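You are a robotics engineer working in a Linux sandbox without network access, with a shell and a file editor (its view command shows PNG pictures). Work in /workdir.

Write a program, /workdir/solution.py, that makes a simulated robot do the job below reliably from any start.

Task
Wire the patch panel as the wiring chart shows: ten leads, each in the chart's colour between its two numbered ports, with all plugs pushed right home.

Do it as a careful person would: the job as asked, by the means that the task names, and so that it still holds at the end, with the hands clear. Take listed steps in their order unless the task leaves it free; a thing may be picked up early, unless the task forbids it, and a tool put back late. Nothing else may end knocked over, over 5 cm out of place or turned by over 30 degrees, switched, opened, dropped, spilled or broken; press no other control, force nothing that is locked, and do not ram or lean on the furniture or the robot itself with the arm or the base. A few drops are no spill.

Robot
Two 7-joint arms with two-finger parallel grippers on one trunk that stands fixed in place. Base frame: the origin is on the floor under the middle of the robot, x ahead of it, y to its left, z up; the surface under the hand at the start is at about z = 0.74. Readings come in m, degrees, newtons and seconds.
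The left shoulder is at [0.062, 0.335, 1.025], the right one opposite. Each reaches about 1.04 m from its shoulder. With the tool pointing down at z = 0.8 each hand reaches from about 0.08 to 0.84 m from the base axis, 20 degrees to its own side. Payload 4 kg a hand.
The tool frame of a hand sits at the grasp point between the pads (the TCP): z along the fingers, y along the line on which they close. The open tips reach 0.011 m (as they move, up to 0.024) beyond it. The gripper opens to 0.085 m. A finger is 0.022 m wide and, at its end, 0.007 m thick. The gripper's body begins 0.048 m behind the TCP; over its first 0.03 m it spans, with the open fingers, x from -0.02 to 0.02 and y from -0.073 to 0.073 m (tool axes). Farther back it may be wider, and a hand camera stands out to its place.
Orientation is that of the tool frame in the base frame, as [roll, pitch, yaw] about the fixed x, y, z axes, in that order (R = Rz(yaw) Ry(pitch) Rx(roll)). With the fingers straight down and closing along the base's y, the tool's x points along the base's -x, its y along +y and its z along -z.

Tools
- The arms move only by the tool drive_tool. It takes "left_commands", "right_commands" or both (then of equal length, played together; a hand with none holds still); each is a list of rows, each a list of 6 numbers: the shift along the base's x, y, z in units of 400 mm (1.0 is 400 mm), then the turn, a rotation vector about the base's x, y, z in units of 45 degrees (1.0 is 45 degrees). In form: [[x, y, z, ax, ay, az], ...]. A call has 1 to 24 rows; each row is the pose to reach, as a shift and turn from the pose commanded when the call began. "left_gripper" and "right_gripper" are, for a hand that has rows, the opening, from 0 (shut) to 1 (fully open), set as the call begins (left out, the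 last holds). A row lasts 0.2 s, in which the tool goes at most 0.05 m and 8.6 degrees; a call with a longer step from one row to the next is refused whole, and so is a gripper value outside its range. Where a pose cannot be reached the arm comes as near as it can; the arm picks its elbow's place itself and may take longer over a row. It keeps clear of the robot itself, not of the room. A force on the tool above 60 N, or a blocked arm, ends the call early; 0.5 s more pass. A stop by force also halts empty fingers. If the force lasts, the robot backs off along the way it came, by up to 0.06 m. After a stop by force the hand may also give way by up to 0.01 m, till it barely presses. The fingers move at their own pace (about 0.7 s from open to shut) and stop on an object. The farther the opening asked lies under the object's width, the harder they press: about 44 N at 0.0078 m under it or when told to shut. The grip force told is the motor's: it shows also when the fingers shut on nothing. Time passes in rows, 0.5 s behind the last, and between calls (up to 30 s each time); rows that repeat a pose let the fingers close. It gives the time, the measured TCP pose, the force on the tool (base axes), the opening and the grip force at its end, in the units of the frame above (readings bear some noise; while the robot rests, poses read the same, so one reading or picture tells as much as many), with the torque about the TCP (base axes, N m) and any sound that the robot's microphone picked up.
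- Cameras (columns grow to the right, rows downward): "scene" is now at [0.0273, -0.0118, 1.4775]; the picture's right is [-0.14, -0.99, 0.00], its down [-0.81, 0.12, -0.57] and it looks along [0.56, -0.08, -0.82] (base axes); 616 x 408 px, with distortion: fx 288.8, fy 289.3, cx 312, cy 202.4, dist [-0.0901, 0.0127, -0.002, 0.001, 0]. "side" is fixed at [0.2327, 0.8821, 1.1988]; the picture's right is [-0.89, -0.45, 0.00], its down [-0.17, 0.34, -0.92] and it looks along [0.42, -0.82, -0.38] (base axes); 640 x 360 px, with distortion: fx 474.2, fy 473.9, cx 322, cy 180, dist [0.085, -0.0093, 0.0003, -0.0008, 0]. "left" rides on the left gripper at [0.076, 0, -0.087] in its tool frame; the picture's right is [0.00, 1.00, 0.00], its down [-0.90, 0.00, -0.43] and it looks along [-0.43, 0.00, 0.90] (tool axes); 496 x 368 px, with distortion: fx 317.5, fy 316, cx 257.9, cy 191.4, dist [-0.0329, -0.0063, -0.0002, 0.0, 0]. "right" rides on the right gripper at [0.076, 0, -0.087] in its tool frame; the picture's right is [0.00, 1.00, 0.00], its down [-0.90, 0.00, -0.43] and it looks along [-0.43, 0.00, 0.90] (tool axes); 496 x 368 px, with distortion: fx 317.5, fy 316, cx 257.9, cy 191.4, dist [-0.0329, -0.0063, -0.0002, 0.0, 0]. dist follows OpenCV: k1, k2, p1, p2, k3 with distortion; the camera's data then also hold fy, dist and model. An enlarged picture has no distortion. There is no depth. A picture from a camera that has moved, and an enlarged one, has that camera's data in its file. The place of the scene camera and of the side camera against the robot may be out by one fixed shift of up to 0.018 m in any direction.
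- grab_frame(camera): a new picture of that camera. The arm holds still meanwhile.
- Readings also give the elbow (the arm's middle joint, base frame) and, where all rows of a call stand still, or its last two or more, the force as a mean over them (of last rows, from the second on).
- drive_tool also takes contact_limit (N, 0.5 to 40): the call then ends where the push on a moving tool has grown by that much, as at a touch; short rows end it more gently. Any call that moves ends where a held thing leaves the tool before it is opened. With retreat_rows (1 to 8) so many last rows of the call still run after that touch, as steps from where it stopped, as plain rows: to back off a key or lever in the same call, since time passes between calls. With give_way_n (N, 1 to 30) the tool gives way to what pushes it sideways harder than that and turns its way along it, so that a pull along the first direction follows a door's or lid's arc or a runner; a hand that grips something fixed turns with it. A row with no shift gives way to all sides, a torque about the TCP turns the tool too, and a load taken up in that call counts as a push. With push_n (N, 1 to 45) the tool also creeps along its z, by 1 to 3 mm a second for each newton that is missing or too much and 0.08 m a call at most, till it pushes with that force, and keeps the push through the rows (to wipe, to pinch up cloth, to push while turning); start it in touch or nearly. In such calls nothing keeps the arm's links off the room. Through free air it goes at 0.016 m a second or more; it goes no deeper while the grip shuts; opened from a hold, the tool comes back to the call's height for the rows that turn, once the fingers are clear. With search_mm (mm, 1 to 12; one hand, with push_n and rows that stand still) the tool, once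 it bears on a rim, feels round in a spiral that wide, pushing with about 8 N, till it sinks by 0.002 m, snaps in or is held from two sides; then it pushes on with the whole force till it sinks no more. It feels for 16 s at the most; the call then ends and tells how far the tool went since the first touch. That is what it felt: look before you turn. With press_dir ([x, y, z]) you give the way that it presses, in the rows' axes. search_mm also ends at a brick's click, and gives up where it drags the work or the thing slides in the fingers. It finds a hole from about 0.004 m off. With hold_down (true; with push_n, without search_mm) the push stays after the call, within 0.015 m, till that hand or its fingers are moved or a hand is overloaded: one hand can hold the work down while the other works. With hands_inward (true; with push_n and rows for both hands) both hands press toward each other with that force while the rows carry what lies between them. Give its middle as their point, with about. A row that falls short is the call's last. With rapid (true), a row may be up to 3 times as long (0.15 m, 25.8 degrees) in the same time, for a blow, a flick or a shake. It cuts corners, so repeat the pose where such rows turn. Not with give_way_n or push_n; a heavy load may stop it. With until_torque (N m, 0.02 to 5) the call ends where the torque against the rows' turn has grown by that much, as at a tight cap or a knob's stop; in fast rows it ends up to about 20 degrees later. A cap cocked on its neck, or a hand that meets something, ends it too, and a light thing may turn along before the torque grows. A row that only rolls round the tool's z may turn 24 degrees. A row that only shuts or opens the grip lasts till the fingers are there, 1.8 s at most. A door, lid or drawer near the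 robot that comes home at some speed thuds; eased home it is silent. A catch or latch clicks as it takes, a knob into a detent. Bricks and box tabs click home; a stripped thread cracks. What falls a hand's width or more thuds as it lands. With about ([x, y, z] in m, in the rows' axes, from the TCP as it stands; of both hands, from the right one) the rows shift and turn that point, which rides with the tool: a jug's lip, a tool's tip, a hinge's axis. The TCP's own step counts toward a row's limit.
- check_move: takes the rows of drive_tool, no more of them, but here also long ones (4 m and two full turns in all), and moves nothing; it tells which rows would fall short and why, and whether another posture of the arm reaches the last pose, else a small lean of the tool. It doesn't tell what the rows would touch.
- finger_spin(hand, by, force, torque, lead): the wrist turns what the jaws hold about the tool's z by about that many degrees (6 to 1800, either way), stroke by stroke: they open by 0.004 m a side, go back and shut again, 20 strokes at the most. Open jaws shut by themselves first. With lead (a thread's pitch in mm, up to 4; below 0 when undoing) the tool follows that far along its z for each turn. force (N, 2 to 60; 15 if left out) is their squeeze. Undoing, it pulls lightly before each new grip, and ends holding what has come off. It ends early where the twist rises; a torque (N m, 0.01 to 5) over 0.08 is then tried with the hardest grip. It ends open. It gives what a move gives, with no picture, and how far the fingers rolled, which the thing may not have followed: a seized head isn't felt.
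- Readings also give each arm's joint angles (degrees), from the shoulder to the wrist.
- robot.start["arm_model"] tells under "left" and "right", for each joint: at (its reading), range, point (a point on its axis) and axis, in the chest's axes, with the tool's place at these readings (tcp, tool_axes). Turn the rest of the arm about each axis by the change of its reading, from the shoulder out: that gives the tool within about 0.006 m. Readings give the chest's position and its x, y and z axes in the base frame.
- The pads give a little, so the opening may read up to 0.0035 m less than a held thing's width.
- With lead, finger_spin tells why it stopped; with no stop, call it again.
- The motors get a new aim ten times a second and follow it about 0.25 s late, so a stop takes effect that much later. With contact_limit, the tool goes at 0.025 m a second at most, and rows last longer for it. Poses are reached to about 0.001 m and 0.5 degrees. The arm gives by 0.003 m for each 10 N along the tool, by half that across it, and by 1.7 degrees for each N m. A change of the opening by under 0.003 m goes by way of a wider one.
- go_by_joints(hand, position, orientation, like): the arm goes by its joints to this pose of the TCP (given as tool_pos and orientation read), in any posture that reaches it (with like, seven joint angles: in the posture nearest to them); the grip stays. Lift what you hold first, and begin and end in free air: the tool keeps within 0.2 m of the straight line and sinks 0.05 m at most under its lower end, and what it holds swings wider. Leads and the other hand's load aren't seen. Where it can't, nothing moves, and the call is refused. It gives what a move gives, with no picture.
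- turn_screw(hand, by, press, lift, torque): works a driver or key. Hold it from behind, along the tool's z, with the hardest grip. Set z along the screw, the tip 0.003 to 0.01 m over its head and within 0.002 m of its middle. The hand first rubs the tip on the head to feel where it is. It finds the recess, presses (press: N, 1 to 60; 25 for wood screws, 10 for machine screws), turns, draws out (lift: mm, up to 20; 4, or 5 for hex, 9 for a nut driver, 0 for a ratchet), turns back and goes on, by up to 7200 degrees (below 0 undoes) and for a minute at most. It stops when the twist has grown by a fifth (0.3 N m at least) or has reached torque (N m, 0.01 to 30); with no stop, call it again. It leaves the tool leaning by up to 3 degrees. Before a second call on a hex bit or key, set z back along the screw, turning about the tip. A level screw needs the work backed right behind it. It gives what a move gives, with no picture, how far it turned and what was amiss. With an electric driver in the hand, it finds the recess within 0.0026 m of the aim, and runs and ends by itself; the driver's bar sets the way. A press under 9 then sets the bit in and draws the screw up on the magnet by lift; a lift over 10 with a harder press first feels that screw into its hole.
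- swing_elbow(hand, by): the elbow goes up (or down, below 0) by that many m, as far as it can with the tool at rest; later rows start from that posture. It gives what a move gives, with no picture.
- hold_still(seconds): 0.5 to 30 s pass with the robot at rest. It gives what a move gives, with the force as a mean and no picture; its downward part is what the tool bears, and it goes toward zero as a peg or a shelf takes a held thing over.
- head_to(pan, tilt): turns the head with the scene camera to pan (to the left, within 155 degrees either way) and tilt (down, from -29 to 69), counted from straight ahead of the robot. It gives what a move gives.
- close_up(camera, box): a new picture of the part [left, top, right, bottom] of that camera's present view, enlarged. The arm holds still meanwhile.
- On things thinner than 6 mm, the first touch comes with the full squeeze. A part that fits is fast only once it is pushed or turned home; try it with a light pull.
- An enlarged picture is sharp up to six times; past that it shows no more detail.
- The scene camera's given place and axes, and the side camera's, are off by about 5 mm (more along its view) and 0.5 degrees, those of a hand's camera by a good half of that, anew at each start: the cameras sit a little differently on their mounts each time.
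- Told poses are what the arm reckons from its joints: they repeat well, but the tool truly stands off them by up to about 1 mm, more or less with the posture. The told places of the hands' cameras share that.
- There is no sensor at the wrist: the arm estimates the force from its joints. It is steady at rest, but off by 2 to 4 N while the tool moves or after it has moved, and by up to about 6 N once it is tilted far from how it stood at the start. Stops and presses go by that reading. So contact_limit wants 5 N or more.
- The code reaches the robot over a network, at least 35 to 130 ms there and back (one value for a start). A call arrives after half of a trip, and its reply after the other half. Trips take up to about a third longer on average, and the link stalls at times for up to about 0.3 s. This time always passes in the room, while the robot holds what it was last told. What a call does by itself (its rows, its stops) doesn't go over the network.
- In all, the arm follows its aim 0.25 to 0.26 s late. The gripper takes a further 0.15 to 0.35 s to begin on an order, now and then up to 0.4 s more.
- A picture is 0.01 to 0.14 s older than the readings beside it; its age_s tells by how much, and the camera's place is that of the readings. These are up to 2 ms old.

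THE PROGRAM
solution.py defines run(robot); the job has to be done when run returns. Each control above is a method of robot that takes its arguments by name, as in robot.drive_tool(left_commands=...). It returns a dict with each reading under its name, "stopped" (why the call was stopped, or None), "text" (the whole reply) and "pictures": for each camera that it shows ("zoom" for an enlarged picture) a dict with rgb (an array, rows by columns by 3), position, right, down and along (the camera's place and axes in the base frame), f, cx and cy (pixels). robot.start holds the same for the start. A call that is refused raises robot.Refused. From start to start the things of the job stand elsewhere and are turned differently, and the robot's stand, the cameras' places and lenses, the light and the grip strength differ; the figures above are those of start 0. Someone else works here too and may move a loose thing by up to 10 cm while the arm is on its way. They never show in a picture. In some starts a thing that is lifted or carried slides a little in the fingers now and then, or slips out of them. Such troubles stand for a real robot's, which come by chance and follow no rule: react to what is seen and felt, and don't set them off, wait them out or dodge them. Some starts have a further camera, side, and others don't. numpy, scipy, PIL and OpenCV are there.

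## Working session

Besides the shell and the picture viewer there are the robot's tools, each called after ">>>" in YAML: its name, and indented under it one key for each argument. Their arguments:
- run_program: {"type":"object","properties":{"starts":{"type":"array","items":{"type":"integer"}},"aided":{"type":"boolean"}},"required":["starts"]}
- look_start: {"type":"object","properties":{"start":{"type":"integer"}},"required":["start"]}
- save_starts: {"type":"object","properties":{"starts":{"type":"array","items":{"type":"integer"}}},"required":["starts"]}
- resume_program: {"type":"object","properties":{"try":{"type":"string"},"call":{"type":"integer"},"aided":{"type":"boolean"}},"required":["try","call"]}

Start 0 reads:
time: 0.0
left_tool_pos: [0.5425, 0.0321, 1.0807]
left_orientation: [180.0, 0.0, -180.0]
left_wrist_force: [0.0, 0.0, 0.0]
left_torque: [0.0, 0.0, 0.0]
left_width: 0.0851
left_grasp_force: 0.1
left_joint angles: [25.5, 38.2, -15.3, 46.8, 9.4, 96.0, 143.3]
left_elbow: [0.2961, 0.224, 1.3571]
right_tool_pos: [0.5159, -0.3748, 1.0224]
right_orientation: [-180.0, 0.1, 179.8]
right_wrist_force: [0.0, 0.0, 0.0]
right_torque: [0.0, 0.0, 0.0]
right_width: 0.0851
right_grasp_force: 0.0
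right_joint angles: [32.2, 29.8, 61.4, 85.4, -26.3, 80.4, -149.8]
right_elbow: [0.2459, -0.223, 1.3869]
chest position: [-0.0, -0.0001, 1.0249]
chest axes: [[1.0, 0.0, 0.0], [0.0, 1.0, 0.0], [0.0, 0.0, 1.0]]
head pan, tilt: [-8.1, 55.2]
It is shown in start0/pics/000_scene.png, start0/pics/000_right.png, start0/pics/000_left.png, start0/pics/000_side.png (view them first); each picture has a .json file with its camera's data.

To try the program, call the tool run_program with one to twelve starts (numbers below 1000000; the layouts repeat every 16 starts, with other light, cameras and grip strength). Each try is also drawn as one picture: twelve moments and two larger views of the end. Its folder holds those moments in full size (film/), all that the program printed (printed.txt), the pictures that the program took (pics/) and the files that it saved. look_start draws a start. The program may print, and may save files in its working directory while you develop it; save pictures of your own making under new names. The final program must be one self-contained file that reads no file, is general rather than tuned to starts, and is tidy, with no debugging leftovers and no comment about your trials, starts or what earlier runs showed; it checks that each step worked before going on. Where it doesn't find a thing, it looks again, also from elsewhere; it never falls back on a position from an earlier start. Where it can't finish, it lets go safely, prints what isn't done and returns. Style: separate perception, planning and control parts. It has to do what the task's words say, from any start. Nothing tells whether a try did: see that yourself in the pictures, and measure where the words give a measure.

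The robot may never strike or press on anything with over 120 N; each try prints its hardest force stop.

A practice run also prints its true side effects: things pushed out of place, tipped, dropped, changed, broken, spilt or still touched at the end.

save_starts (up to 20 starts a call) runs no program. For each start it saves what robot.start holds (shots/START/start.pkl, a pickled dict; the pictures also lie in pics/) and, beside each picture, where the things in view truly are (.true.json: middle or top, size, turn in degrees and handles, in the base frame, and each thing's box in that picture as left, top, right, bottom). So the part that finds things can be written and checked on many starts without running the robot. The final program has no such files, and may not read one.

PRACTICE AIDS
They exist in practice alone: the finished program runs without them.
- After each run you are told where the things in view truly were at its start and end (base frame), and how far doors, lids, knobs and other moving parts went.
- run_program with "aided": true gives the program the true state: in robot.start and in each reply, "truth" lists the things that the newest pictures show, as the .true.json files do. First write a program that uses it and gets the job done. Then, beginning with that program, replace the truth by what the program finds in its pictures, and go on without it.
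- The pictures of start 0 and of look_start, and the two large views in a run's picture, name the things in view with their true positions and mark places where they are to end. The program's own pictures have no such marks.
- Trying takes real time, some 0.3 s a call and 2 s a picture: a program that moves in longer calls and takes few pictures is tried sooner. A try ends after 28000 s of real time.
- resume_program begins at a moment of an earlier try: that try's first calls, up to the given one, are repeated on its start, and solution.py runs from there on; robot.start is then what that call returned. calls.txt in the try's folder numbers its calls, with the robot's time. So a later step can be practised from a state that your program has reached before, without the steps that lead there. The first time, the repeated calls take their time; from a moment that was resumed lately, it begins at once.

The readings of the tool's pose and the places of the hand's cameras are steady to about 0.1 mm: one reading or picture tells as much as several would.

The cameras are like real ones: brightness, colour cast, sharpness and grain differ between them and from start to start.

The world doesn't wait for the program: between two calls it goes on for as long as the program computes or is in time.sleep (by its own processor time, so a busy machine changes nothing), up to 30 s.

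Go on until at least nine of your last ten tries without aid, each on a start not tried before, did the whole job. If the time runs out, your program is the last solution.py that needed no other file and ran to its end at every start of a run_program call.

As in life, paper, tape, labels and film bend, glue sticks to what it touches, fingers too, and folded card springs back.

```bash
cd /workdir; ls -laR . | head -50; cat start0/pics/*.json; nproc; free -g; python3 -c "import cv2, scipy, numpy; print(cv2.__version__, scipy.__version__, numpy.__version__)"; pip list 2>/dev/null
```

```text
.:
total 16
drwxr-xr-x  4 agent agent 4096 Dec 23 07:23 .
drwxr-xr-x 22 root  root  4096 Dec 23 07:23 ..
drwxr-xr-x  2 agent agent 4096 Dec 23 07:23 pics
drwxr-xr-x  3 agent agent 4096 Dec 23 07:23 start0

./pics:
total 8
drwxr-xr-x 2 agent agent 4096 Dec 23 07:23 .
drwxr-xr-x 4 agent agent 4096 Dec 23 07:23 ..

./start0:
total 12
drwxr-xr-x 3 agent agent 4096 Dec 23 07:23 .
drwxr-xr-x 4 agent agent 4096 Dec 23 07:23 ..
drwxr-xr-x 2 agent agent 4096 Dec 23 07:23 pics

./start0/pics:
total 1184
drwxr-xr-x 2 agent agent   4096 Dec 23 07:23 .
drwxr-xr-x 3 agent agent   4096 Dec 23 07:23 ..
-rw-r--r-- 1 agent agent    271 Jan  1  1970 000_left.json
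-rw-r--r-- 1 agent agent 262205 Jan  1  1970 000_left.png
-rw-r--r-- 1 agent agent    273 Jan  1  1970 000_right.json
-rw-r--r-- 1 agent agent 279070 Jan  1  1970 000_right.png
-rw-r--r-- 1 agent agent    277 Jan  1  1970 000_scene.json
-rw-r--r-- 1 agent agent 322559 Jan  1  1970 000_scene.png
-rw-r--r-- 1 agent agent    276 Jan  1  1970 000_side.json
-rw-r--r-- 1 agent agent 315040 Jan  1  1970 000_side.png
{"position": [0.4671, 0.0317, 1.1671], "right": [0.0007, 1.0, 0.0007], "down": [0.9027, -0.001, 0.4304], "along": [0.4304, 0.0003, -0.9027], "f": 317.5, "cx": 257.9, "cy": 191.4, "fy": 316.0, "dist": [-0.0329, -0.0063, -0.0002, 0.0, 0], "model": "radial", "age_s": 0.042}{"position": [0.4398, -0.3745, 1.1098], "right": [0.0043, 1.0, 0.0001], "down": [0.9021, -0.004, 0.4315], "along": [0.4315, -0.0017, -0.9021], "f": 317.5, "cx": 257.9, "cy": 191.4, "fy": 316.0, "dist": [-0.0329, -0.0063, -0.0002, 0.0, 0], "model": "radial", "age_s": 0.049}{"position": [0.0273, -0.0118, 1.4775], "right": [-0.1407, -0.9901, 0.0], "down": [-0.8131, 0.1155, -0.5705], "along": [0.5648, -0.0803, -0.8213], "f": 288.8, "cx": 312.0, "cy": 202.4, "fy": 289.3, "dist": [-0.0901, 0.0127, -0.002, 0.001, 0], "model": "radial", "age_s": 0.047}{"position": [0.2327, 0.8821, 1.1988], "right": [-0.8923, -0.4514, 0.0], "down": [-0.1736, 0.3433, -0.923], "along": [0.4166, -0.8237, -0.3847], "f": 474.2, "cx": 322.0, "cy": 180.0, "fy": 473.9, "dist": [0.085, -0.0093, 0.0003, -0.0008, 0], "model": "radial", "age_s": 0.048}2
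               total        used        free      shared  buff/cache   available
Mem:               3           0           3           0           0           3
Swap:              0           0           0
4.12.0 1.16.1 2.3.5
```

View /workdir/start0/pics/000_scene.png

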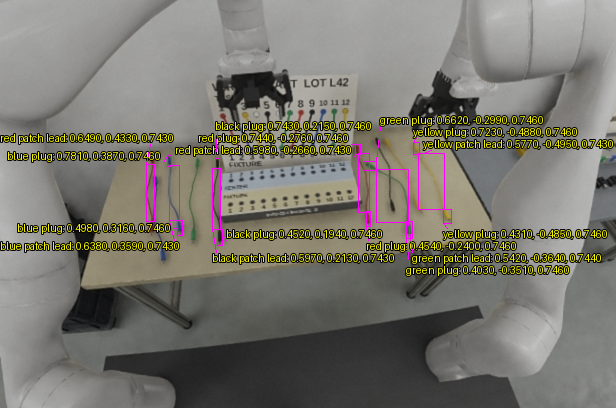

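View /workdir/start0/pics/000_right.png

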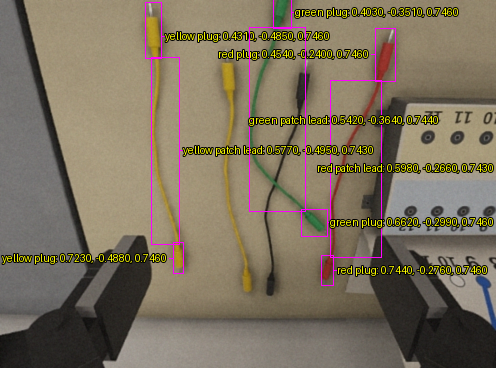

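View /workdir/start0/pics/000_left.png

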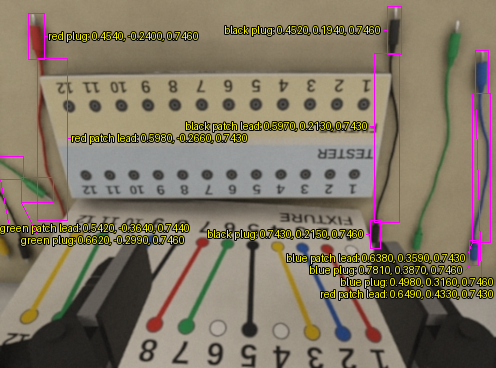

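View /workdir/start0/pics/000_side.png

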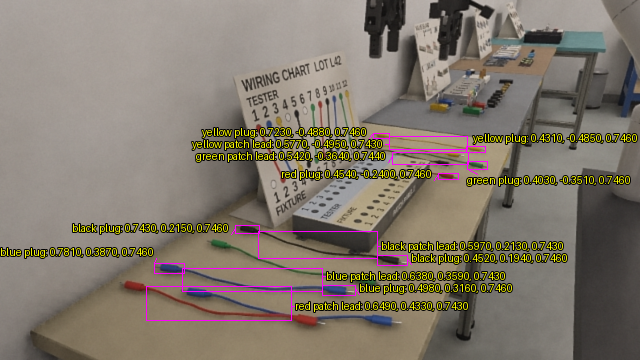

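>>> save_starts:
  starts: [0,1,2,3,4,5,6,7,8,9,10,11,12,13,14,15]

```text
shots/0: start.pkl, pics/000_scene.true.json, pics/000_right.true.json, pics/000_left.true.json, pics/000_side.true.json
shots/1: start.pkl, pics/000_scene.true.json, pics/000_right.true.json, pics/000_left.true.json, pics/000_side.true.json
shots/2: start.pkl, pics/000_scene.true.json, pics/000_right.true.json, pics/000_left.true.json, pics/000_side.true.json
shots/3: start.pkl, pics/000_scene.true.json, pics/000_right.true.json, pics/000_left.true.json, pics/000_side.true.json
shots/4: start.pkl, pics/000_scene.true.json, pics/000_right.true.json, pics/000_left.true.json, pics/000_side.true.json
shots/5: start.pkl, pics/000_scene.true.json, pics/000_right.true.json, pics/000_left.true.json, pics/000_side.true.json
shots/6: start.pkl, pics/000_scene.true.json, pics/000_right.true.json, pics/000_left.true.json, pics/000_side.true.json
shots/7: start.pkl, pics/000_scene.true.json, pics/000_right.true.json, pics/000_left.true.json, pics/000_side.true.json
shots/8: start.pkl, pics/000_scene.true.json, pics/000_right.true.json, pics/000_left.true.json, pics/000_side.true.json
shots/9: start.pkl, pics/000_scene.true.json, pics/000_right.true.json, pics/000_left.true.json, pics/000_side.true.json
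shots/10: start.pkl, pics/000_scene.true.json, pics/000_right.true.json, pics/000_left.true.json, pics/000_side.true.json
shots/11: start.pkl, pics/000_scene.true.json, pics/000_right.true.json, pics/000_left.true.json, pics/000_side.true.json
shots/12: start.pkl, pics/000_scene.true.json, pics/000_right.true.json, pics/000_left.true.json, pics/000_side.true.json
shots/13: start.pkl, pics/000_scene.true.json, pics/000_right.true.json, pics/000_left.true.json, pics/000_side.true.json
shots/14: start.pkl, pics/000_scene.true.json, pics/000_right.true.json, pics/000_left.true.json, pics/000_side.true.json
shots/15: start.pkl, pics/000_scene.true.json, pics/000_right.true.json, pics/000_left.true.json, pics/000_side.true.json
```

```bash
cd /workdir; ls -R shots/0 shots/1; cat shots/0/pics/000_scene.true.json | head -c 5000; python3 - <<'E'
import pickle
s=pickle.load(open('shots/0/start.pkl','rb'))
for k,v in s.items():
    if k=='pictures':
        for c,p in v.items(): print(c,{a:(b.shape if hasattr(b,'shape') else b) for a,b in p.items()})
    else: print(k,':',v)
E
```

```text
shots/0:
pics
start.pkl

shots/0/pics:
000_left.json
000_left.png
000_left.true.json
000_right.json
000_right.png
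000_right.true.json
000_scene.json
000_scene.png
000_scene.true.json
000_side.json
000_side.png
000_side.true.json

shots/1:
pics
start.pkl

shots/1/pics:
000_left.json
000_left.png
000_left.true.json
000_right.json
000_right.png
000_right.true.json
000_scene.json
000_scene.png
000_scene.true.json
000_side.json
000_side.png
000_side.true.json
{"time_s": 0.0, "things": [{"name": "red patch lead", "centre": [0.598, -0.266, 0.743], "corners": [[0.478, -0.243, 0.746], [0.478, -0.243, 0.746], [0.72, -0.273, 0.746], [0.72, -0.273, 0.746]], "top_z": 0.746, "box": [358, 153, 369, 212]}, {"name": "red plug", "centre": [0.744, -0.276, 0.746], "size": [0.012, 0.012, 0.052], "yaw": -97.0, "tilt": 90, "foot_top_z": [0.739, 0.753], "box": [355, 144, 360, 154]}, {"name": "red plug", "centre": [0.454, -0.24, 0.746], "size": [0.012, 0.012, 0.052], "yaw": -97.0, "tilt": 90, "foot_top_z": [0.739, 0.753], "box": [366, 211, 370, 226]}, {"name": "blue patch lead", "centre": [0.638, 0.359, 0.743], "corners": [[0.758, 0.381, 0.746], [0.521, 0.322, 0.746], [0.521, 0.322, 0.746], [0.758, 0.381, 0.746]], "top_z": 0.746, "box": [169, 165, 179, 220]}, {"name": "blue plug", "centre": [0.781, 0.387, 0.746], "size": [0.012, 0.012, 0.052], "yaw": -76.0, "tilt": 90, "foot_top_z": [0.739, 0.753], "box": [167, 155, 171, 166]}, {"name": "blue plug", "centre": [0.498, 0.316, 0.746], "size": [0.012, 0.012, 0.052], "yaw": -76.0, "tilt": 90, "foot_top_z": [0.739, 0.753], "box": [177, 220, 182, 235]}, {"name": "yellow patch lead", "centre": [0.577, -0.495, 0.743], "corners": [[0.699, -0.488, 0.746], [0.455, -0.485, 0.746], [0.455, -0.485, 0.746], [0.699, -0.488, 0.746]], "top_z": 0.746, "box": [418, 153, 444, 209]}, {"name": "yellow plug", "centre": [0.723, -0.488, 0.746], "size": [0.012, 0.012, 0.052], "yaw": -91.0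, "tilt": 90, "foot_top_z": [0.739, 0.753], "box": [413, 142, 419, 154]}, {"name": "yellow plug", "centre": [0.431, -0.485, 0.746], "size": [0.012, 0.012, 0.052], "yaw": -91.0, "tilt": 90, "foot_top_z": [0.739, 0.753], "box": [443, 209, 451, 223]}, {"name": "black patch lead", "centre": [0.597, 0.213, 0.743], "corners": [[0.719, 0.214, 0.746], [0.476, 0.196, 0.746], [0.476, 0.196, 0.746], [0.719, 0.214, 0.746]], "top_z": 0.746, "box": [212, 168, 220, 229]}, {"name": "black plug", "centre": [0.743, 0.215, 0.746], "size": [0.012, 0.012, 0.052], "yaw": -86.0, "tilt": 90, "foot_top_z": [0.739, 0.753], "box": [215, 158, 219, 168]}, {"name": "black plug", "centre": [0.452, 0.194, 0.746], "size": [0.012, 0.012, 0.052], "yaw": -86.0, "tilt": 90, "foot_top_z": [0.739, 0.753], "box": [217, 229, 222, 245]}, {"name": "green patch lead", "centre": [0.542, -0.364, 0.744], "corners": [[0.645, -0.315, 0.746], [0.427, -0.357, 0.746], [0.427, -0.357, 0.746], [0.645, -0.315, 0.746]], "top_z": 0.746, "box": [376, 169, 408, 222]}, {"name": "green plug", "centre": [0.662, -0.299, 0.746], "size": [0.012, 0.012, 0.052], "yaw": -47.0, "tilt": 90, "foot_top_z": [0.739, 0.753], "box": [363, 161, 376, 170]}, {"name": "green plug", "centre": [0.403, -0.351, 0.746], "size": [0.012, 0.012, 0.052], "yaw": -103.0, "tilt": 90, "foot_top_z": [0.739, 0.753], "box": [406, 221, 412, 238]}, {"name": "red patch lead", "centre": [0.649, 0.433, 0.743], "corners": [[0.771, 0.445, 0.746], [0.53, 0.404, 0.746], [0.53, 0.404, 0.746], [0.771, 0.445, 0.746]], "top_z": 0.746, "box": [146, 164, 154, 221]}]}stopped : None
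text : time: 0.0
left_tool_pos: [0.5425, 0.0321, 1.0807]
left_orientation: [180.0, 0.0, -180.0]
left_wrist_force: [0.0, 0.0, 0.0]
left_torque: [0.0, 0.0, 0.0]
left_width: 0.0851
left_grasp_force: 0.1
left_joint angles: [25.5, 38.2, -15.3, 46.8, 9.4, 96.0, 143.3]
left_elbow: [0.2961, 0.224, 1.3571]
right_tool_pos: [0.5159, -0.3748, 1.0224]
right_orientation: [-180.0, 0.1, 179.8]
right_wrist_force: [0.0, 0.0, 0.0]
right_torque: [0.0, 0.0, 0.0]
right_width: 0.0851
right_grasp_force: 0.0
right_joint angles: [32.2, 29.8, 61.4, 85.4, -26.3, 80.4, -149.8]
right_elbow: [0.2459, -0.223, 1.3869]
chest position: [-0.0, -0.0001, 1.0249]
chest axes: [[1.0, 0.0, 0.0], [0.0, 1.0, 0.0], [0.0, 0.0, 1.0]]
head pan, tilt: [-8.1, 55.2]
time : 0.0
left_tool_pos : [0.5425, 0.0321, 1.0807]
left_orientation : [180.0, 0.0, -180.0]
left_wrist_force : [0.0, 0.0, 0.0]
left_torque : [0.0, 0.0, 0.0]
left_width : 0.0851
left_grasp_force : 0.1
left_joint angles : [25.5, 38.2, -15.3, 46.8, 9.4, 96.0, 143.3]
left_elbow : [0.2961, 0.224, 1.3571]
right_tool_pos : [0.5159, -0.3748, 1.0224]
right_orientation : [-180.0, 0.1, 179.8]
right_wrist_force : [0.0, 0.0, 0.0]
right_torque : [0.0, 0.0, 0.0]
right_width : 0.0851
right_grasp_force : 0.0
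right_joint angles : [32.2, 29.8, 61.4, 85.4, -26.3, 80.4, -149.8]
right_elbow : [0.2459, -0.223, 1.3869]
chest position : [-0.0, -0.0001, 1.0249]
chest axes : [[1.0, 0.0, 0.0], [0.0, 1.0, 0.0], [0.0, 0.0, 1.0]]
head pan, tilt : [-8.1, 55.2]
scene {'position': (3,), 'right': (3,), 'down': (3,), 'along': (3,), 'f': 288.8, 'cx': 312.0, 'cy': 202.4, 'fy': 289.3, 'dist': (5,), 'model': 'radial', 'age_s': 0.047, 'rgb': (408, 616, 3)}
right {'position': (3,), 'right': (3,), 'down': (3,), 'along': (3,), 'f': 317.5, 'cx': 257.9, 'cy': 191.4, 'fy': 316.0, 'dist': (5,), 'model': 'radial', 'age_s': 0.049, 'rgb': (368, 496, 3)}
left {'position': (3,), 'right': (3,), 'down': (3,), 'along': (3,), 'f': 317.5, 'cx': 257.9, 'cy': 191.4, 'fy': 316.0, 'dist': (5,), 'model': 'radial', 'age_s': 0.042, 'rgb': (368, 496, 3)}
side {'position': (3,), 'right': (3,), 'down': (3,), 'along': (3,), 'f': 474.2, 'cx': 322.0, 'cy': 180.0, 'fy': 473.9, 'dist': (5,), 'model': 'radial', 'age_s': 0.048, 'rgb': (360, 640, 3)}
arm_model : {'left': {'at': [25.52, 38.17, -15.26, 46.81, 9.41, 95.95, 143.33], 'range': [[-175.0, 175.0], [-126.0, 126.0], [-175.0, 175.0], [2.0, 145.0], [-175.0, 175.0], [-117.0, 117.0], [-175.0, 175.0]], 'point': [[0.06, 0.33, -0.1284], [0.0623, 0.3348, 0.0], [0.1824, 0.2846, 0.1654], [0.2959, 0.2236, 0.3318], [0.4584, 0.0948, 0.3544], [0.5428, 0.0318, 0.3653], [0.5427, 0.0317, 0.1979]], 'axis': [[0.0, 0.0, -1.0], [0.4309, 0.9024, 0.0], [0.5577, -0.2663, 0.7861], [0.6024, 0.7815, -0.1626], [0.7981, -0.5937, 0.1033], [0.5969, 0.8023, 0.0], [-0.0004, 0.0003, -1.0]], 'slides': [False, False, False, False, False, False, False], 'tcp': [0.5426, 0.0318, 0.0558], 'tool_axes': [[-1.0, -0.0005, 0.0004], [-0.0005, 1.0, 0.0003], [-0.0004, 0.0003, -1.0]]}, 'right': {'at': [32.2, 29.79, 61.43, 85.36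, -26.28, 80.37, -149.79], 'range': [[-175.0, 175.0], [-126.0, 126.0], [-175.0, 175.0], [2.0, 145.0], [-175.0, 175.0], [-117.0, 117.0], [-175.0, 175.0]], 'point': [[0.06, -0.33, -0.1284], [0.0629, -0.3345, 0.0], [0.1547, -0.2843, 0.1826], [0.2456, -0.2234, 0.3624], [0.4254, -0.3222, 0.3249], [0.5156, -0.3749, 0.3073], [0.5158, -0.3748, 0.1398]], 'axis': [[0.0, 0.0, 1.0], [-0.5328, 0.8462, 0.0], [-0.4204, -0.2647, -0.8679], [0.3903, 0.8108, -0.4363], [-0.8505, 0.499, 0.1665], [0.5061, 0.8625, 0.0003], [-0.0009, 0.0002, 1.0]], 'slides': [False, False, False, False, False, False, False], 'tcp': [0.5159, -0.3748, -0.0022], 'tool_axes': [[-1.0, 0.0034, -0.0009], [0.0034, 1.0, -0.0002], [0.0009, -0.0002, -1.0]]}}
```

```bash
cd /workdir; mkdir -p viz; python3 - <<'E'
import pickle, numpy as np, cv2
for cam in ['scene','left','right','side']:
  for b in range(2):
    ims=[]
    for i in range(8*b,8*b+8):
        s=pickle.load(open(f'shots/{i}/start.pkl','rb'))
        im=s['pictures'][cam]['rgb'][:,:,::-1].copy() if cam in s['pictures'] else np.zeros((360,640,3),np.uint8)
        if cam=='scene': print(i,{c:(p['rgb'].shape[:2],p['f']) for c,p in s['pictures'].items()},s['left_tool_pos'],s['right_tool_pos'],s['head pan, tilt'],s['chest position'], s['left_orientation'], s['right_orientation'])
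        im=cv2.resize(im,(616,int(616*im.shape[0]/im.shape[1])))
        c=np.zeros((470,616,3),np.uint8); c[:min(470,im.shape[0])]=im[:470]
        cv2.putText(c,str(i),(5,25),0,0.9,(0,255,255),2)
        ims.append(c)
    ims.append(np.zeros_like(c))
    cv2.imwrite(f'viz/{cam}{b}.png',np.vstack([np.hstack(ims[3*r:3*r+3]) for r in range(3)]))
E
```

```text
0 {'scene': ((408, 616), 288.8), 'right': ((368, 496), 317.5), 'left': ((368, 496), 317.5), 'side': ((360, 640), 474.2)} [0.5425, 0.0321, 1.0807] [0.5159, -0.3748, 1.0224] [-8.1, 55.2] [-0.0, -0.0001, 1.0249] [180.0, 0.0, -180.0] [-180.0, 0.1, 179.8]
1 {'scene': ((408, 616), 334.3), 'right': ((368, 496), 317.5), 'left': ((368, 496), 317.5), 'side': ((360, 640), 474.2)} [0.5271, 0.1322, 0.9932] [0.4199, -0.1879, 1.0949] [8.0, 53.2] [0.0001, -0.0001, 1.0248] [180.0, 0.0, -180.0] [-180.0, 0.0, 179.9]
2 {'scene': ((408, 616), 297.3), 'right': ((368, 496), 317.5), 'left': ((368, 496), 317.5), 'side': ((360, 640), 469.5)} [0.4502, 0.0938, 1.0623] [0.4667, -0.2787, 1.0435] [12.1, 56.0] [-0.0001, 0.0001, 1.0249] [180.0, 0.0, 180.0] [179.9, 0.1, -180.0]
3 {'scene': ((408, 616), 338.6), 'right': ((368, 496), 317.5), 'left': ((368, 496), 317.5), 'side': ((360, 640), 474.2)} [0.5313, 0.1138, 1.0249] [0.4561, -0.2949, 1.0979] [17.2, 61.8] [-0.0, -0.0, 1.0249] [180.0, 0.0, 180.0] [179.8, -0.1, 179.8]
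4 {'scene': ((408, 616), 330.6), 'right': ((368, 496), 317.5), 'left': ((368, 496), 317.5), 'side': ((360, 640), 474.2)} [0.4975, 0.2179, 1.04] [0.4656, -0.2806, 1.0144] [12.7, 59.2] [-0.0001, -0.0001, 1.0247] [180.0, 0.0, 180.0] [179.9, 0.0, -179.9]
5 {'scene': ((408, 616), 297.6), 'right': ((368, 496), 317.5), 'left': ((368, 496), 317.5), 'side': ((360, 640), 472.6)} [0.4226, 0.1815, 1.0772] [0.4588, -0.2916, 1.0863] [9.3, 56.1] [0.0002, -0.0, 1.0248] [-180.0, 0.0, -179.9] [180.0, 0.0, 179.9]
6 {'scene': ((408, 616), 324.8), 'right': ((368, 496), 317.5), 'left': ((368, 496), 317.5), 'side': ((360, 640), 474.2)} [0.3762, -0.0103, 1.0369] [0.4307, -0.331, 1.0892] [-1.2, 53.5] [0.0, -0.0002, 1.0248] [-179.8, 0.0, -180.0] [179.7, -0.2, 179.9]
7 {'scene': ((408, 616), 334.8), 'right': ((368, 496), 317.5), 'left': ((368, 496), 317.5), 'side': ((360, 640), 474.2)} [0.5392, 0.0656, 1.0744] [0.5059, -0.4012, 1.0203] [1.5, 53.6] [0.0, 0.0002, 1.0248] [-179.9, -0.1, -179.9] [180.0, 0.1, -180.0]
8 {'scene': ((408, 616), 292.3), 'right': ((368, 496), 317.5), 'left': ((368, 496), 317.5), 'side': ((360, 640), 474.2)} [0.4878, 0.2399, 1.0478] [0.4381, -0.1412, 1.0522] [16.6, 57.0] [-0.0001, -0.0001, 1.0248] [180.0, 0.0, -180.0] [179.9, 0.1, 179.9]
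9 {'scene': ((408, 616), 307.0), 'right': ((368, 496), 317.5), 'left': ((368, 496), 317.5), 'side': ((360, 640), 474.2)} [0.5212, 0.1524, 1.0244] [0.5295, -0.336, 1.0023] [5.7, 53.4] [0.0001, -0.0001, 1.0245] [180.0, 0.1, -180.0] [180.0, 0.1, 180.0]
10 {'scene': ((408, 616), 334.4), 'right': ((368, 496), 317.5), 'left': ((368, 496), 317.5), 'side': ((360, 640), 474.2)} [0.429, 0.1629, 1.1012] [0.4648, -0.2818, 1.0303] [11.6, 52.7] [-0.0, -0.0, 1.0251] [-180.0, 0.0, 179.8] [180.0, 0.0, 180.0]
11 {'scene': ((408, 616), 332.0), 'right': ((368, 496), 317.5), 'left': ((368, 496), 317.5), 'side': ((360, 640), 442.5)} [0.5718, 0.0588, 1.0413] [0.5519, -0.4592, 1.0081] [1.8, 58.1] [0.0001, -0.0, 1.025] [180.0, 0.0, 180.0] [-179.9, -0.1, -179.8]
12 {'scene': ((408, 616), 317.1), 'right': ((368, 496), 317.5), 'left': ((368, 496), 317.5), 'side': ((360, 640), 474.2)} [0.4878, 0.2404, 1.0731] [0.5168, -0.1673, 1.0189] [20.4, 64.3] [-0.0001, -0.0, 1.0248] [180.0, 0.0, -180.0] [-180.0, 0.0, -179.9]
13 {'scene': ((408, 616), 331.8), 'right': ((368, 496), 317.5), 'left': ((368, 496), 317.5), 'side': ((360, 640), 451.5)} [0.5038, 0.2048, 1.0501] [0.5006, -0.2115, 1.0535] [8.1, 58.8] [-0.0002, -0.0001, 1.0246] [180.0, 0.0, 180.0] [179.9, 0.0, 179.9]
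14 {'scene': ((408, 616), 346.3), 'right': ((368, 496), 317.5), 'left': ((368, 496), 317.5), 'side': ((360, 640), 474.2)} [0.4366, 0.1445, 1.1022] [0.4391, -0.1369, 1.042] [14.7, 53.5] [0.0001, -0.0, 1.0248] [-179.9, 0.1, 179.9] [180.0, 0.0, 180.0]
15 {'scene': ((408, 616), 291.1), 'right': ((368, 496), 317.5), 'left': ((368, 496), 317.5), 'side': ((360, 640), 474.2)} [0.4273, 0.17, 1.0624] [0.4297, -0.1642, 1.0691] [12.6, 54.6] [-0.0001, -0.0003, 1.0248] [-179.8, -0.1, -179.6] [-180.0, 0.0, 179.9]
```

View /workdir/viz/scene0.png

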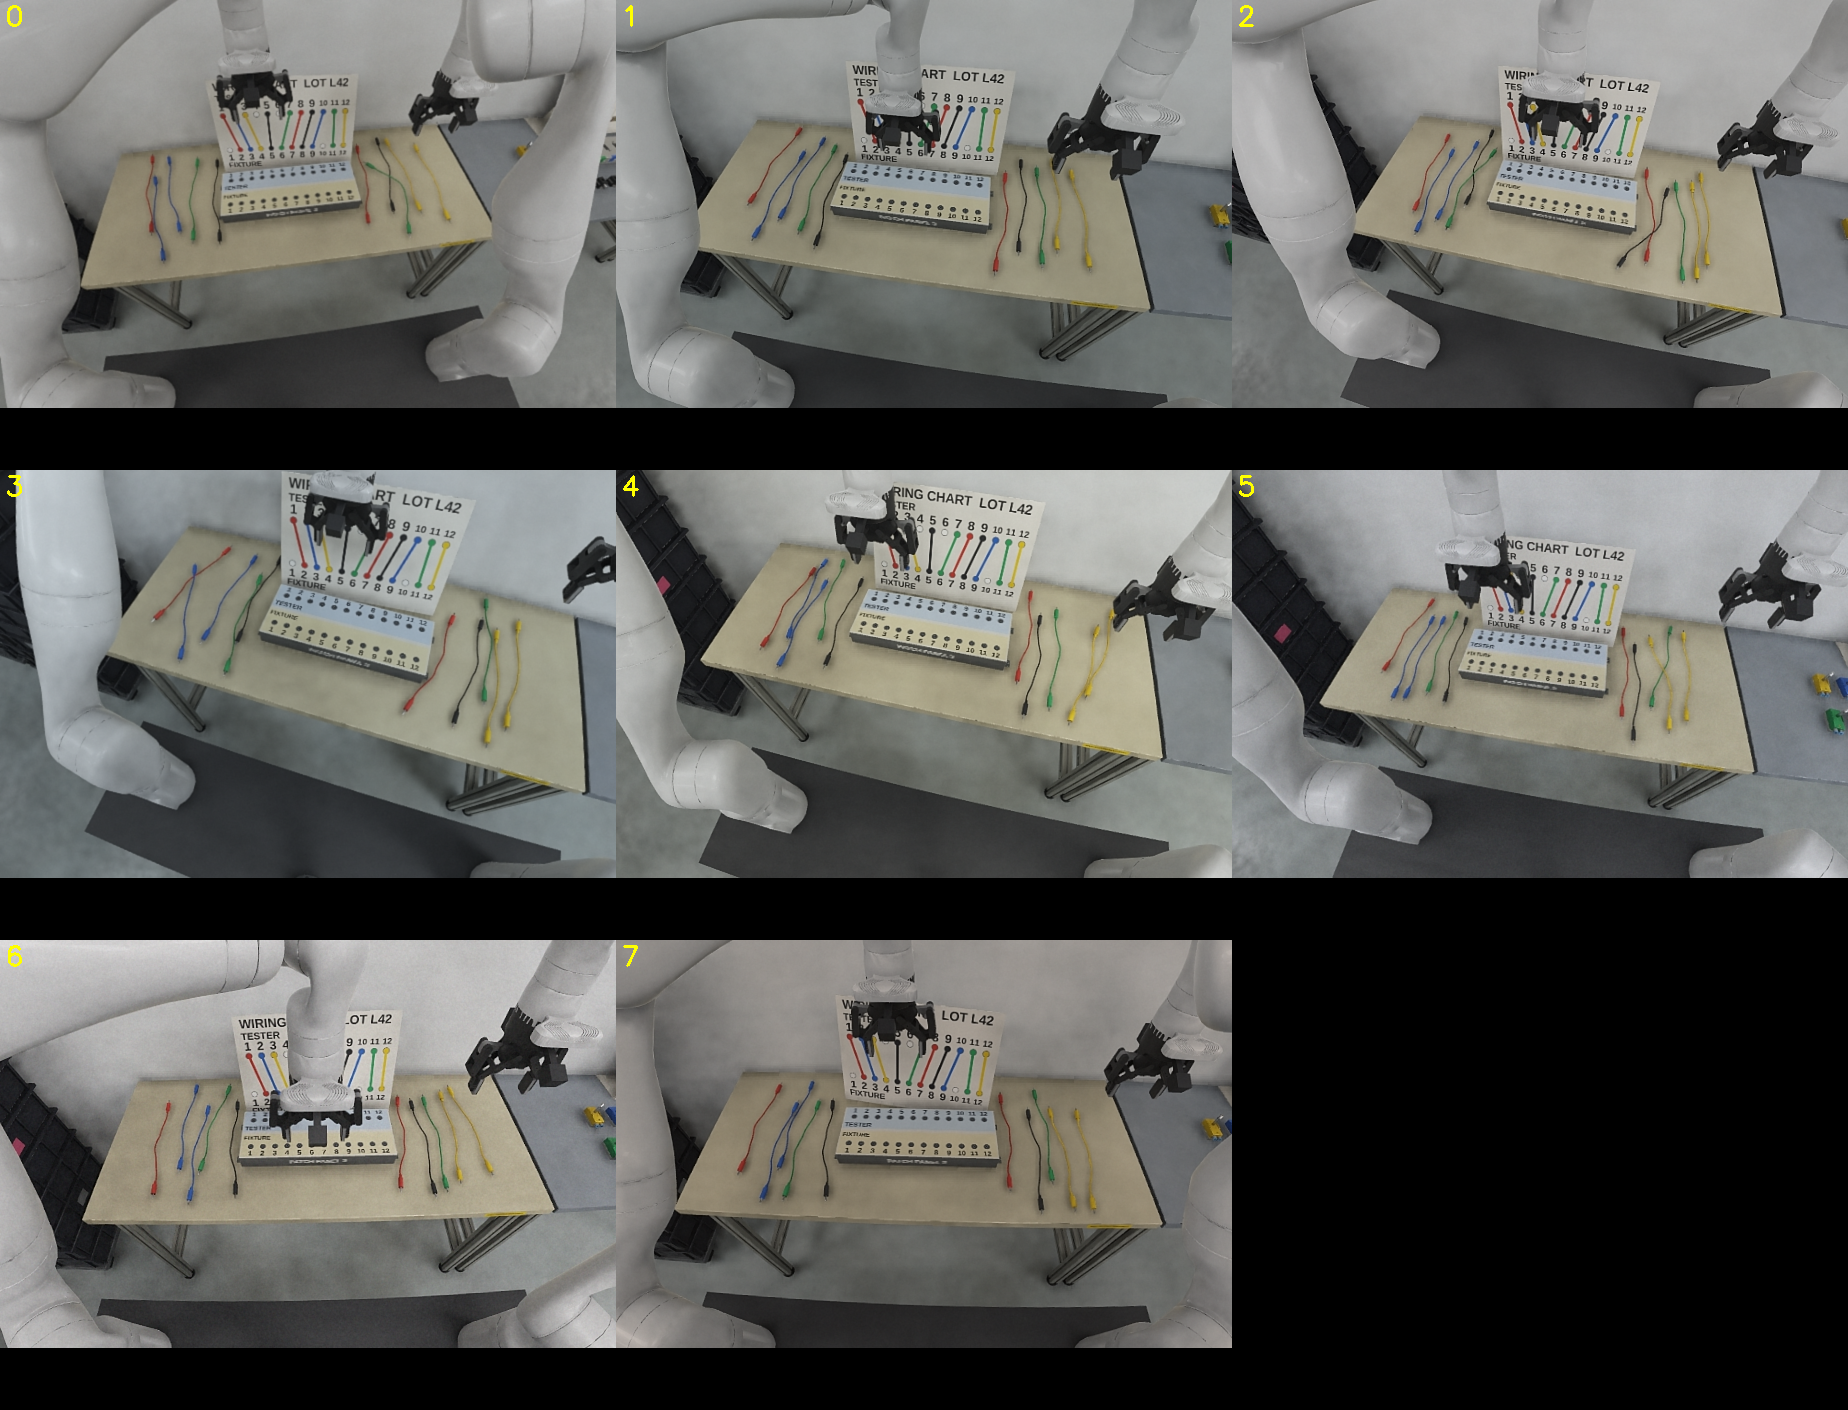

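View /workdir/viz/scene1.png

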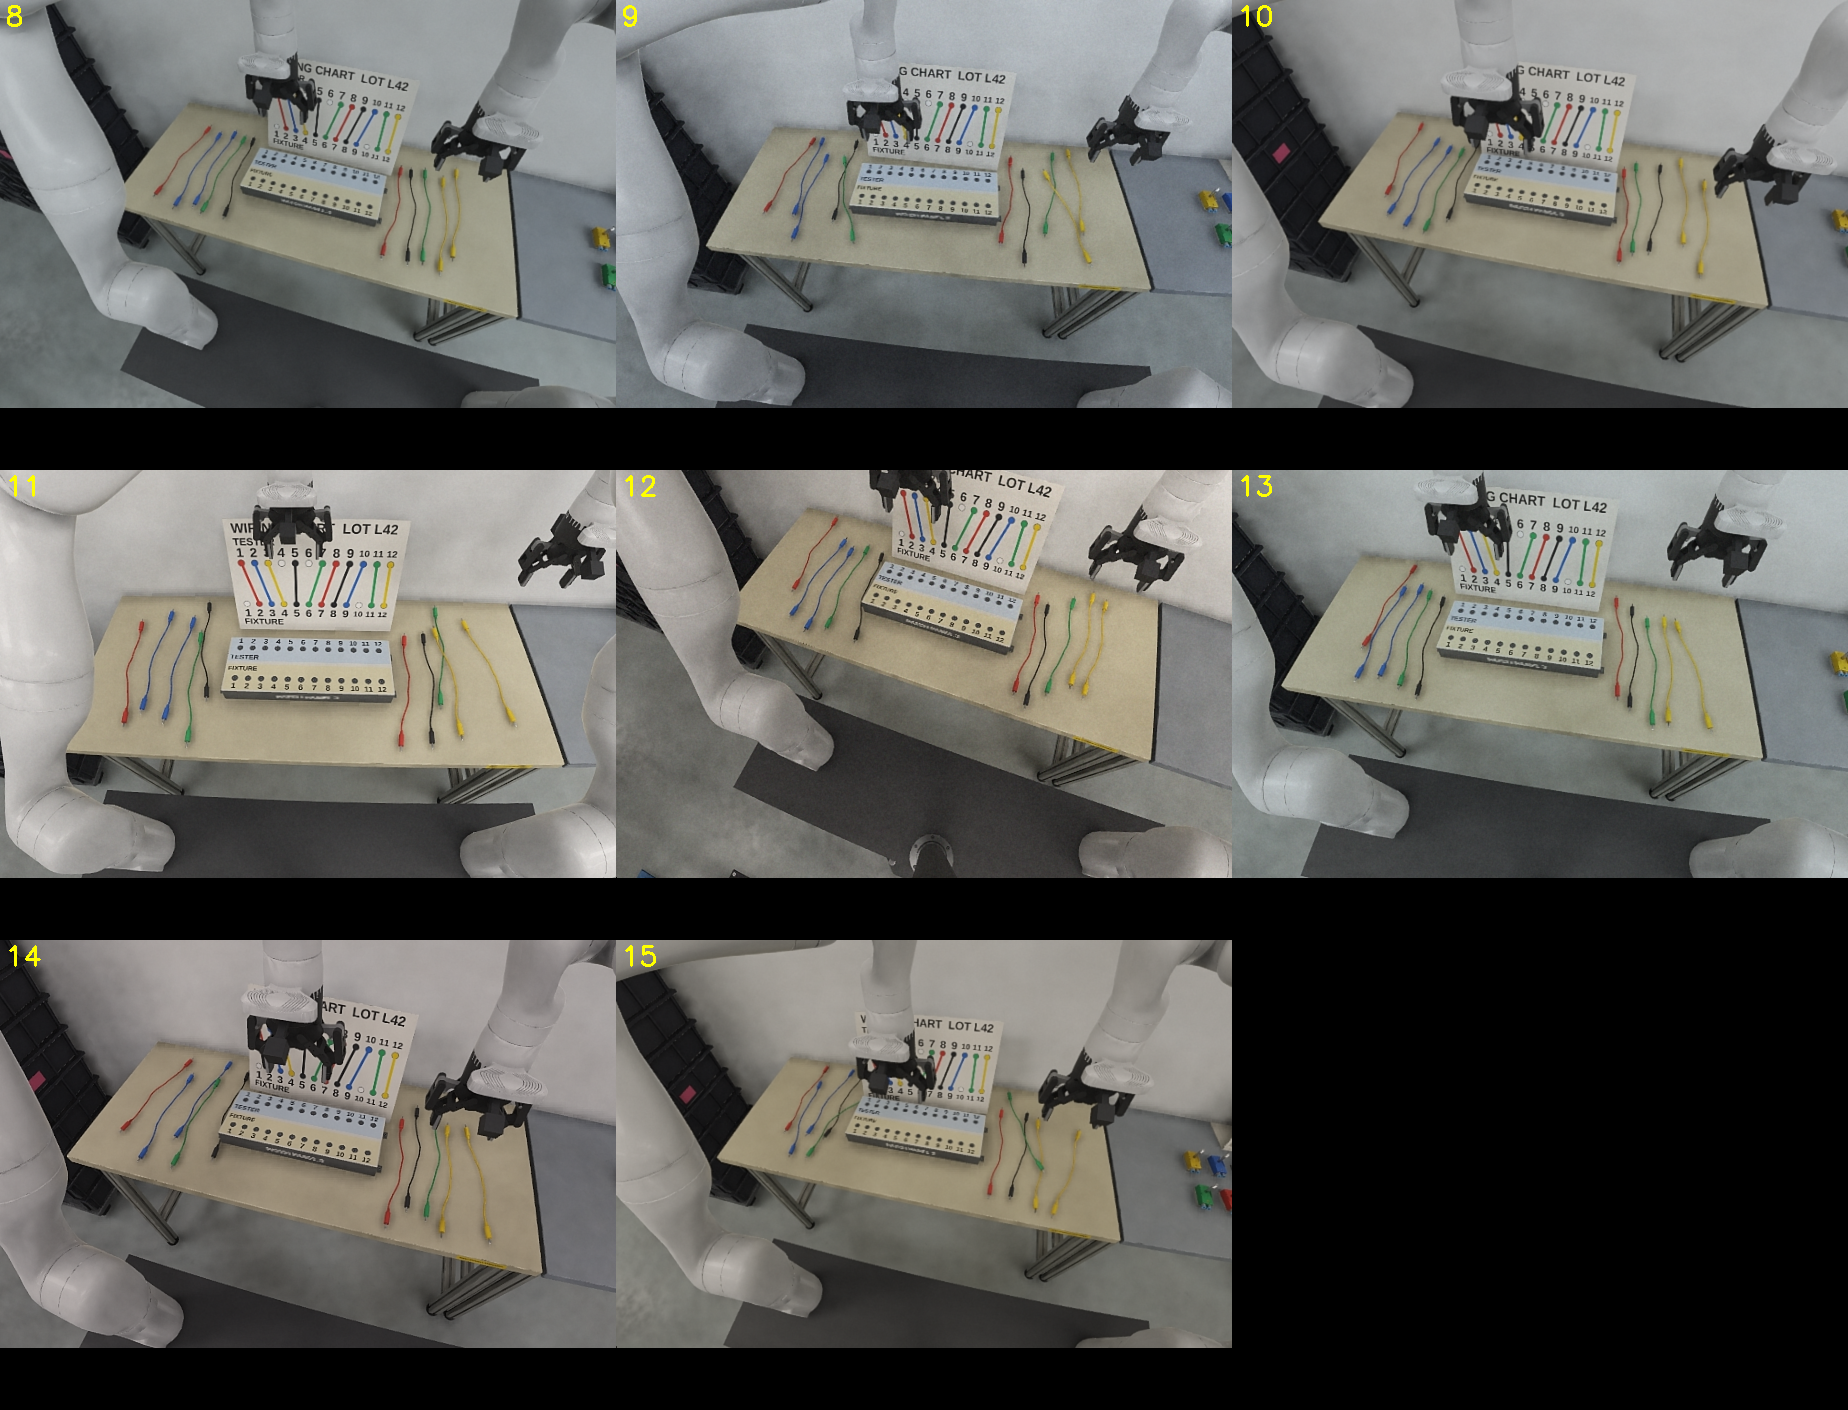

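```bash
cd /workdir; python3 - <<'E'
import json,glob
for i in range(16):
    seen={}
    for f in glob.glob(f'shots/{i}/pics/*.true.json'):
        for t in json.load(open(f))['things']:
            seen[(t['name'],tuple(t.get('centre',[])))]=t
    print('---',i,len(seen))
    for k,t in sorted(seen.items()):
        if i<2 or not('plug' in t['name'] or 'lead' in t['name']): print({a:b for a,b in t.items() if a not in('box','corners')})
E
```

```text
--- 0 16
{'name': 'black patch lead', 'centre': [0.597, 0.213, 0.743], 'top_z': 0.746}
{'name': 'black plug', 'centre': [0.452, 0.194, 0.746], 'size': [0.012, 0.012, 0.052], 'yaw': -86.0, 'tilt': 90, 'foot_top_z': [0.739, 0.753]}
{'name': 'black plug', 'centre': [0.743, 0.215, 0.746], 'size': [0.012, 0.012, 0.052], 'yaw': -86.0, 'tilt': 90, 'foot_top_z': [0.739, 0.753]}
{'name': 'blue patch lead', 'centre': [0.638, 0.359, 0.743], 'top_z': 0.746}
{'name': 'blue plug', 'centre': [0.498, 0.316, 0.746], 'size': [0.012, 0.012, 0.052], 'yaw': -76.0, 'tilt': 90, 'foot_top_z': [0.739, 0.753]}
{'name': 'blue plug', 'centre': [0.781, 0.387, 0.746], 'size': [0.012, 0.012, 0.052], 'yaw': -76.0, 'tilt': 90, 'foot_top_z': [0.739, 0.753]}
{'name': 'green patch lead', 'centre': [0.542, -0.364, 0.744], 'top_z': 0.746}
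{'name': 'green plug', 'centre': [0.403, -0.351, 0.746], 'size': [0.012, 0.012, 0.052], 'yaw': -103.0, 'tilt': 90, 'foot_top_z': [0.739, 0.753]}
{'name': 'green plug', 'centre': [0.662, -0.299, 0.746], 'size': [0.012, 0.012, 0.052], 'yaw': -47.0, 'tilt': 90, 'foot_top_z': [0.739, 0.753]}
{'name': 'red patch lead', 'centre': [0.598, -0.266, 0.743], 'top_z': 0.746}
{'name': 'red patch lead', 'centre': [0.649, 0.433, 0.743], 'top_z': 0.746}
{'name': 'red plug', 'centre': [0.454, -0.24, 0.746], 'size': [0.012, 0.012, 0.052], 'yaw': -97.0, 'tilt': 90, 'foot_top_z': [0.739, 0.753]}
{'name': 'red plug', 'centre': [0.744, -0.276, 0.746], 'size': [0.012, 0.012, 0.052], 'yaw': -97.0, 'tilt': 90, 'foot_top_z': [0.739, 0.753]}
{'name': 'yellow patch lead', 'centre': [0.577, -0.495, 0.743], 'top_z': 0.746}
{'name': 'yellow plug', 'centre': [0.431, -0.485, 0.746], 'size': [0.012, 0.012, 0.052], 'yaw': -91.0, 'tilt': 90, 'foot_top_z': [0.739, 0.753]}
{'name': 'yellow plug', 'centre': [0.723, -0.488, 0.746], 'size': [0.012, 0.012, 0.052], 'yaw': -91.0, 'tilt': 90, 'foot_top_z': [0.739, 0.753]}
--- 1 16
{'name': 'black patch lead', 'centre': [0.557, 0.364, 0.743], 'top_z': 0.746}
{'name': 'black plug', 'centre': [0.412, 0.351, 0.746], 'size': [0.012, 0.012, 0.052], 'yaw': -88.0, 'tilt': 90, 'foot_top_z': [0.739, 0.753]}
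{'name': 'black plug', 'centre': [0.704, 0.36, 0.746], 'size': [0.012, 0.012, 0.052], 'yaw': -88.0, 'tilt': 90, 'foot_top_z': [0.739, 0.753]}
{'name': 'blue patch lead', 'centre': [0.622, 0.474, 0.743], 'top_z': 0.746}
{'name': 'blue plug', 'centre': [0.476, 0.475, 0.746], 'size': [0.012, 0.012, 0.052], 'yaw': -94.0, 'tilt': 90, 'foot_top_z': [0.739, 0.753]}
{'name': 'blue plug', 'centre': [0.767, 0.456, 0.746], 'size': [0.012, 0.012, 0.052], 'yaw': -94.0, 'tilt': 90, 'foot_top_z': [0.739, 0.753]}
{'name': 'green patch lead', 'centre': [0.588, -0.223, 0.743], 'top_z': 0.746}
{'name': 'green plug', 'centre': [0.442, -0.215, 0.746], 'size': [0.012, 0.012, 0.052], 'yaw': -90.0, 'tilt': 90, 'foot_top_z': [0.739, 0.753]}
{'name': 'green plug', 'centre': [0.734, -0.216, 0.746], 'size': [0.012, 0.012, 0.052], 'yaw': -90.0, 'tilt': 90, 'foot_top_z': [0.739, 0.753]}
{'name': 'red patch lead', 'centre': [0.553, -0.12, 0.743], 'top_z': 0.746}
{'name': 'red patch lead', 'centre': [0.659, 0.575, 0.743], 'top_z': 0.746}
{'name': 'red plug', 'centre': [0.408, -0.101, 0.746], 'size': [0.012, 0.012, 0.052], 'yaw': -94.0, 'tilt': 90, 'foot_top_z': [0.739, 0.753]}
{'name': 'red plug', 'centre': [0.699, -0.122, 0.746], 'size': [0.012, 0.012, 0.052], 'yaw': -94.0, 'tilt': 90, 'foot_top_z': [0.739, 0.753]}
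{'name': 'yellow patch lead', 'centre': [0.595, -0.334, 0.743], 'top_z': 0.746}
{'name': 'yellow plug', 'centre': [0.449, -0.332, 0.746], 'size': [0.012, 0.012, 0.052], 'yaw': -88.0, 'tilt': 90, 'foot_top_z': [0.739, 0.753]}
{'name': 'yellow plug', 'centre': [0.74, -0.32, 0.746], 'size': [0.012, 0.012, 0.052], 'yaw': -88.0, 'tilt': 90, 'foot_top_z': [0.739, 0.753]}
--- 2 16
--- 3 16
--- 4 16
--- 5 16
--- 6 16
--- 7 16
--- 8 16
--- 9 16
--- 10 16
--- 11 16
--- 12 16
--- 13 16
--- 14 16
--- 15 16
```

```bash
cd /workdir; cat > solution.py <<'E'
import numpy as np
def run(robot):
    print(robot.start.keys())
    print(robot.start.get('truth'))
    r=robot.drive_tool(left_commands=[[0,0.1*k,0,0,0,0] for k in range(1,7)])
    print(r['text']); print(r.keys(), r['pictures'].keys())
    r=robot.grab_frame(camera='scene')
    print(r['text']); print(r.get('truth'))
    r=robot.close_up(camera='scene',box=[195,65,375,235])
    print(r['text']); print({k:v for k,v in r['pictures']['zoom'].items() if k!='rgb'}, r['pictures']['zoom']['rgb'].shape)
    r=robot.close_up(camera='scene',box=[215,150,365,230])
    print({k:v for k,v in r['pictures']['zoom'].items() if k!='rgb'}, r['pictures']['zoom']['rgb'].shape)
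    r=robot.close_up(camera='right',box=[330,10,430,90])
    print({k:v for k,v in r['pictures']['zoom'].items() if k!='rgb'}, r['pictures']['zoom']['rgb'].shape)
    r=robot.close_up(camera='right',box=[0,0,496,368])
    print({k:v for k,v in r['pictures']['zoom'].items() if k!='rgb'}, r['pictures']['zoom']['rgb'].shape)
    r=robot.close_up(camera='side',box=[280,140,460,270])
    print({k:v for k,v in r['pictures']['zoom'].items() if k!='rgb'}, r['pictures']['zoom']['rgb'].shape)
    r=robot.check_move(left_commands=[[0,0,0,0,1,0]])
    print(r)
E
```

```text
(no output)
```

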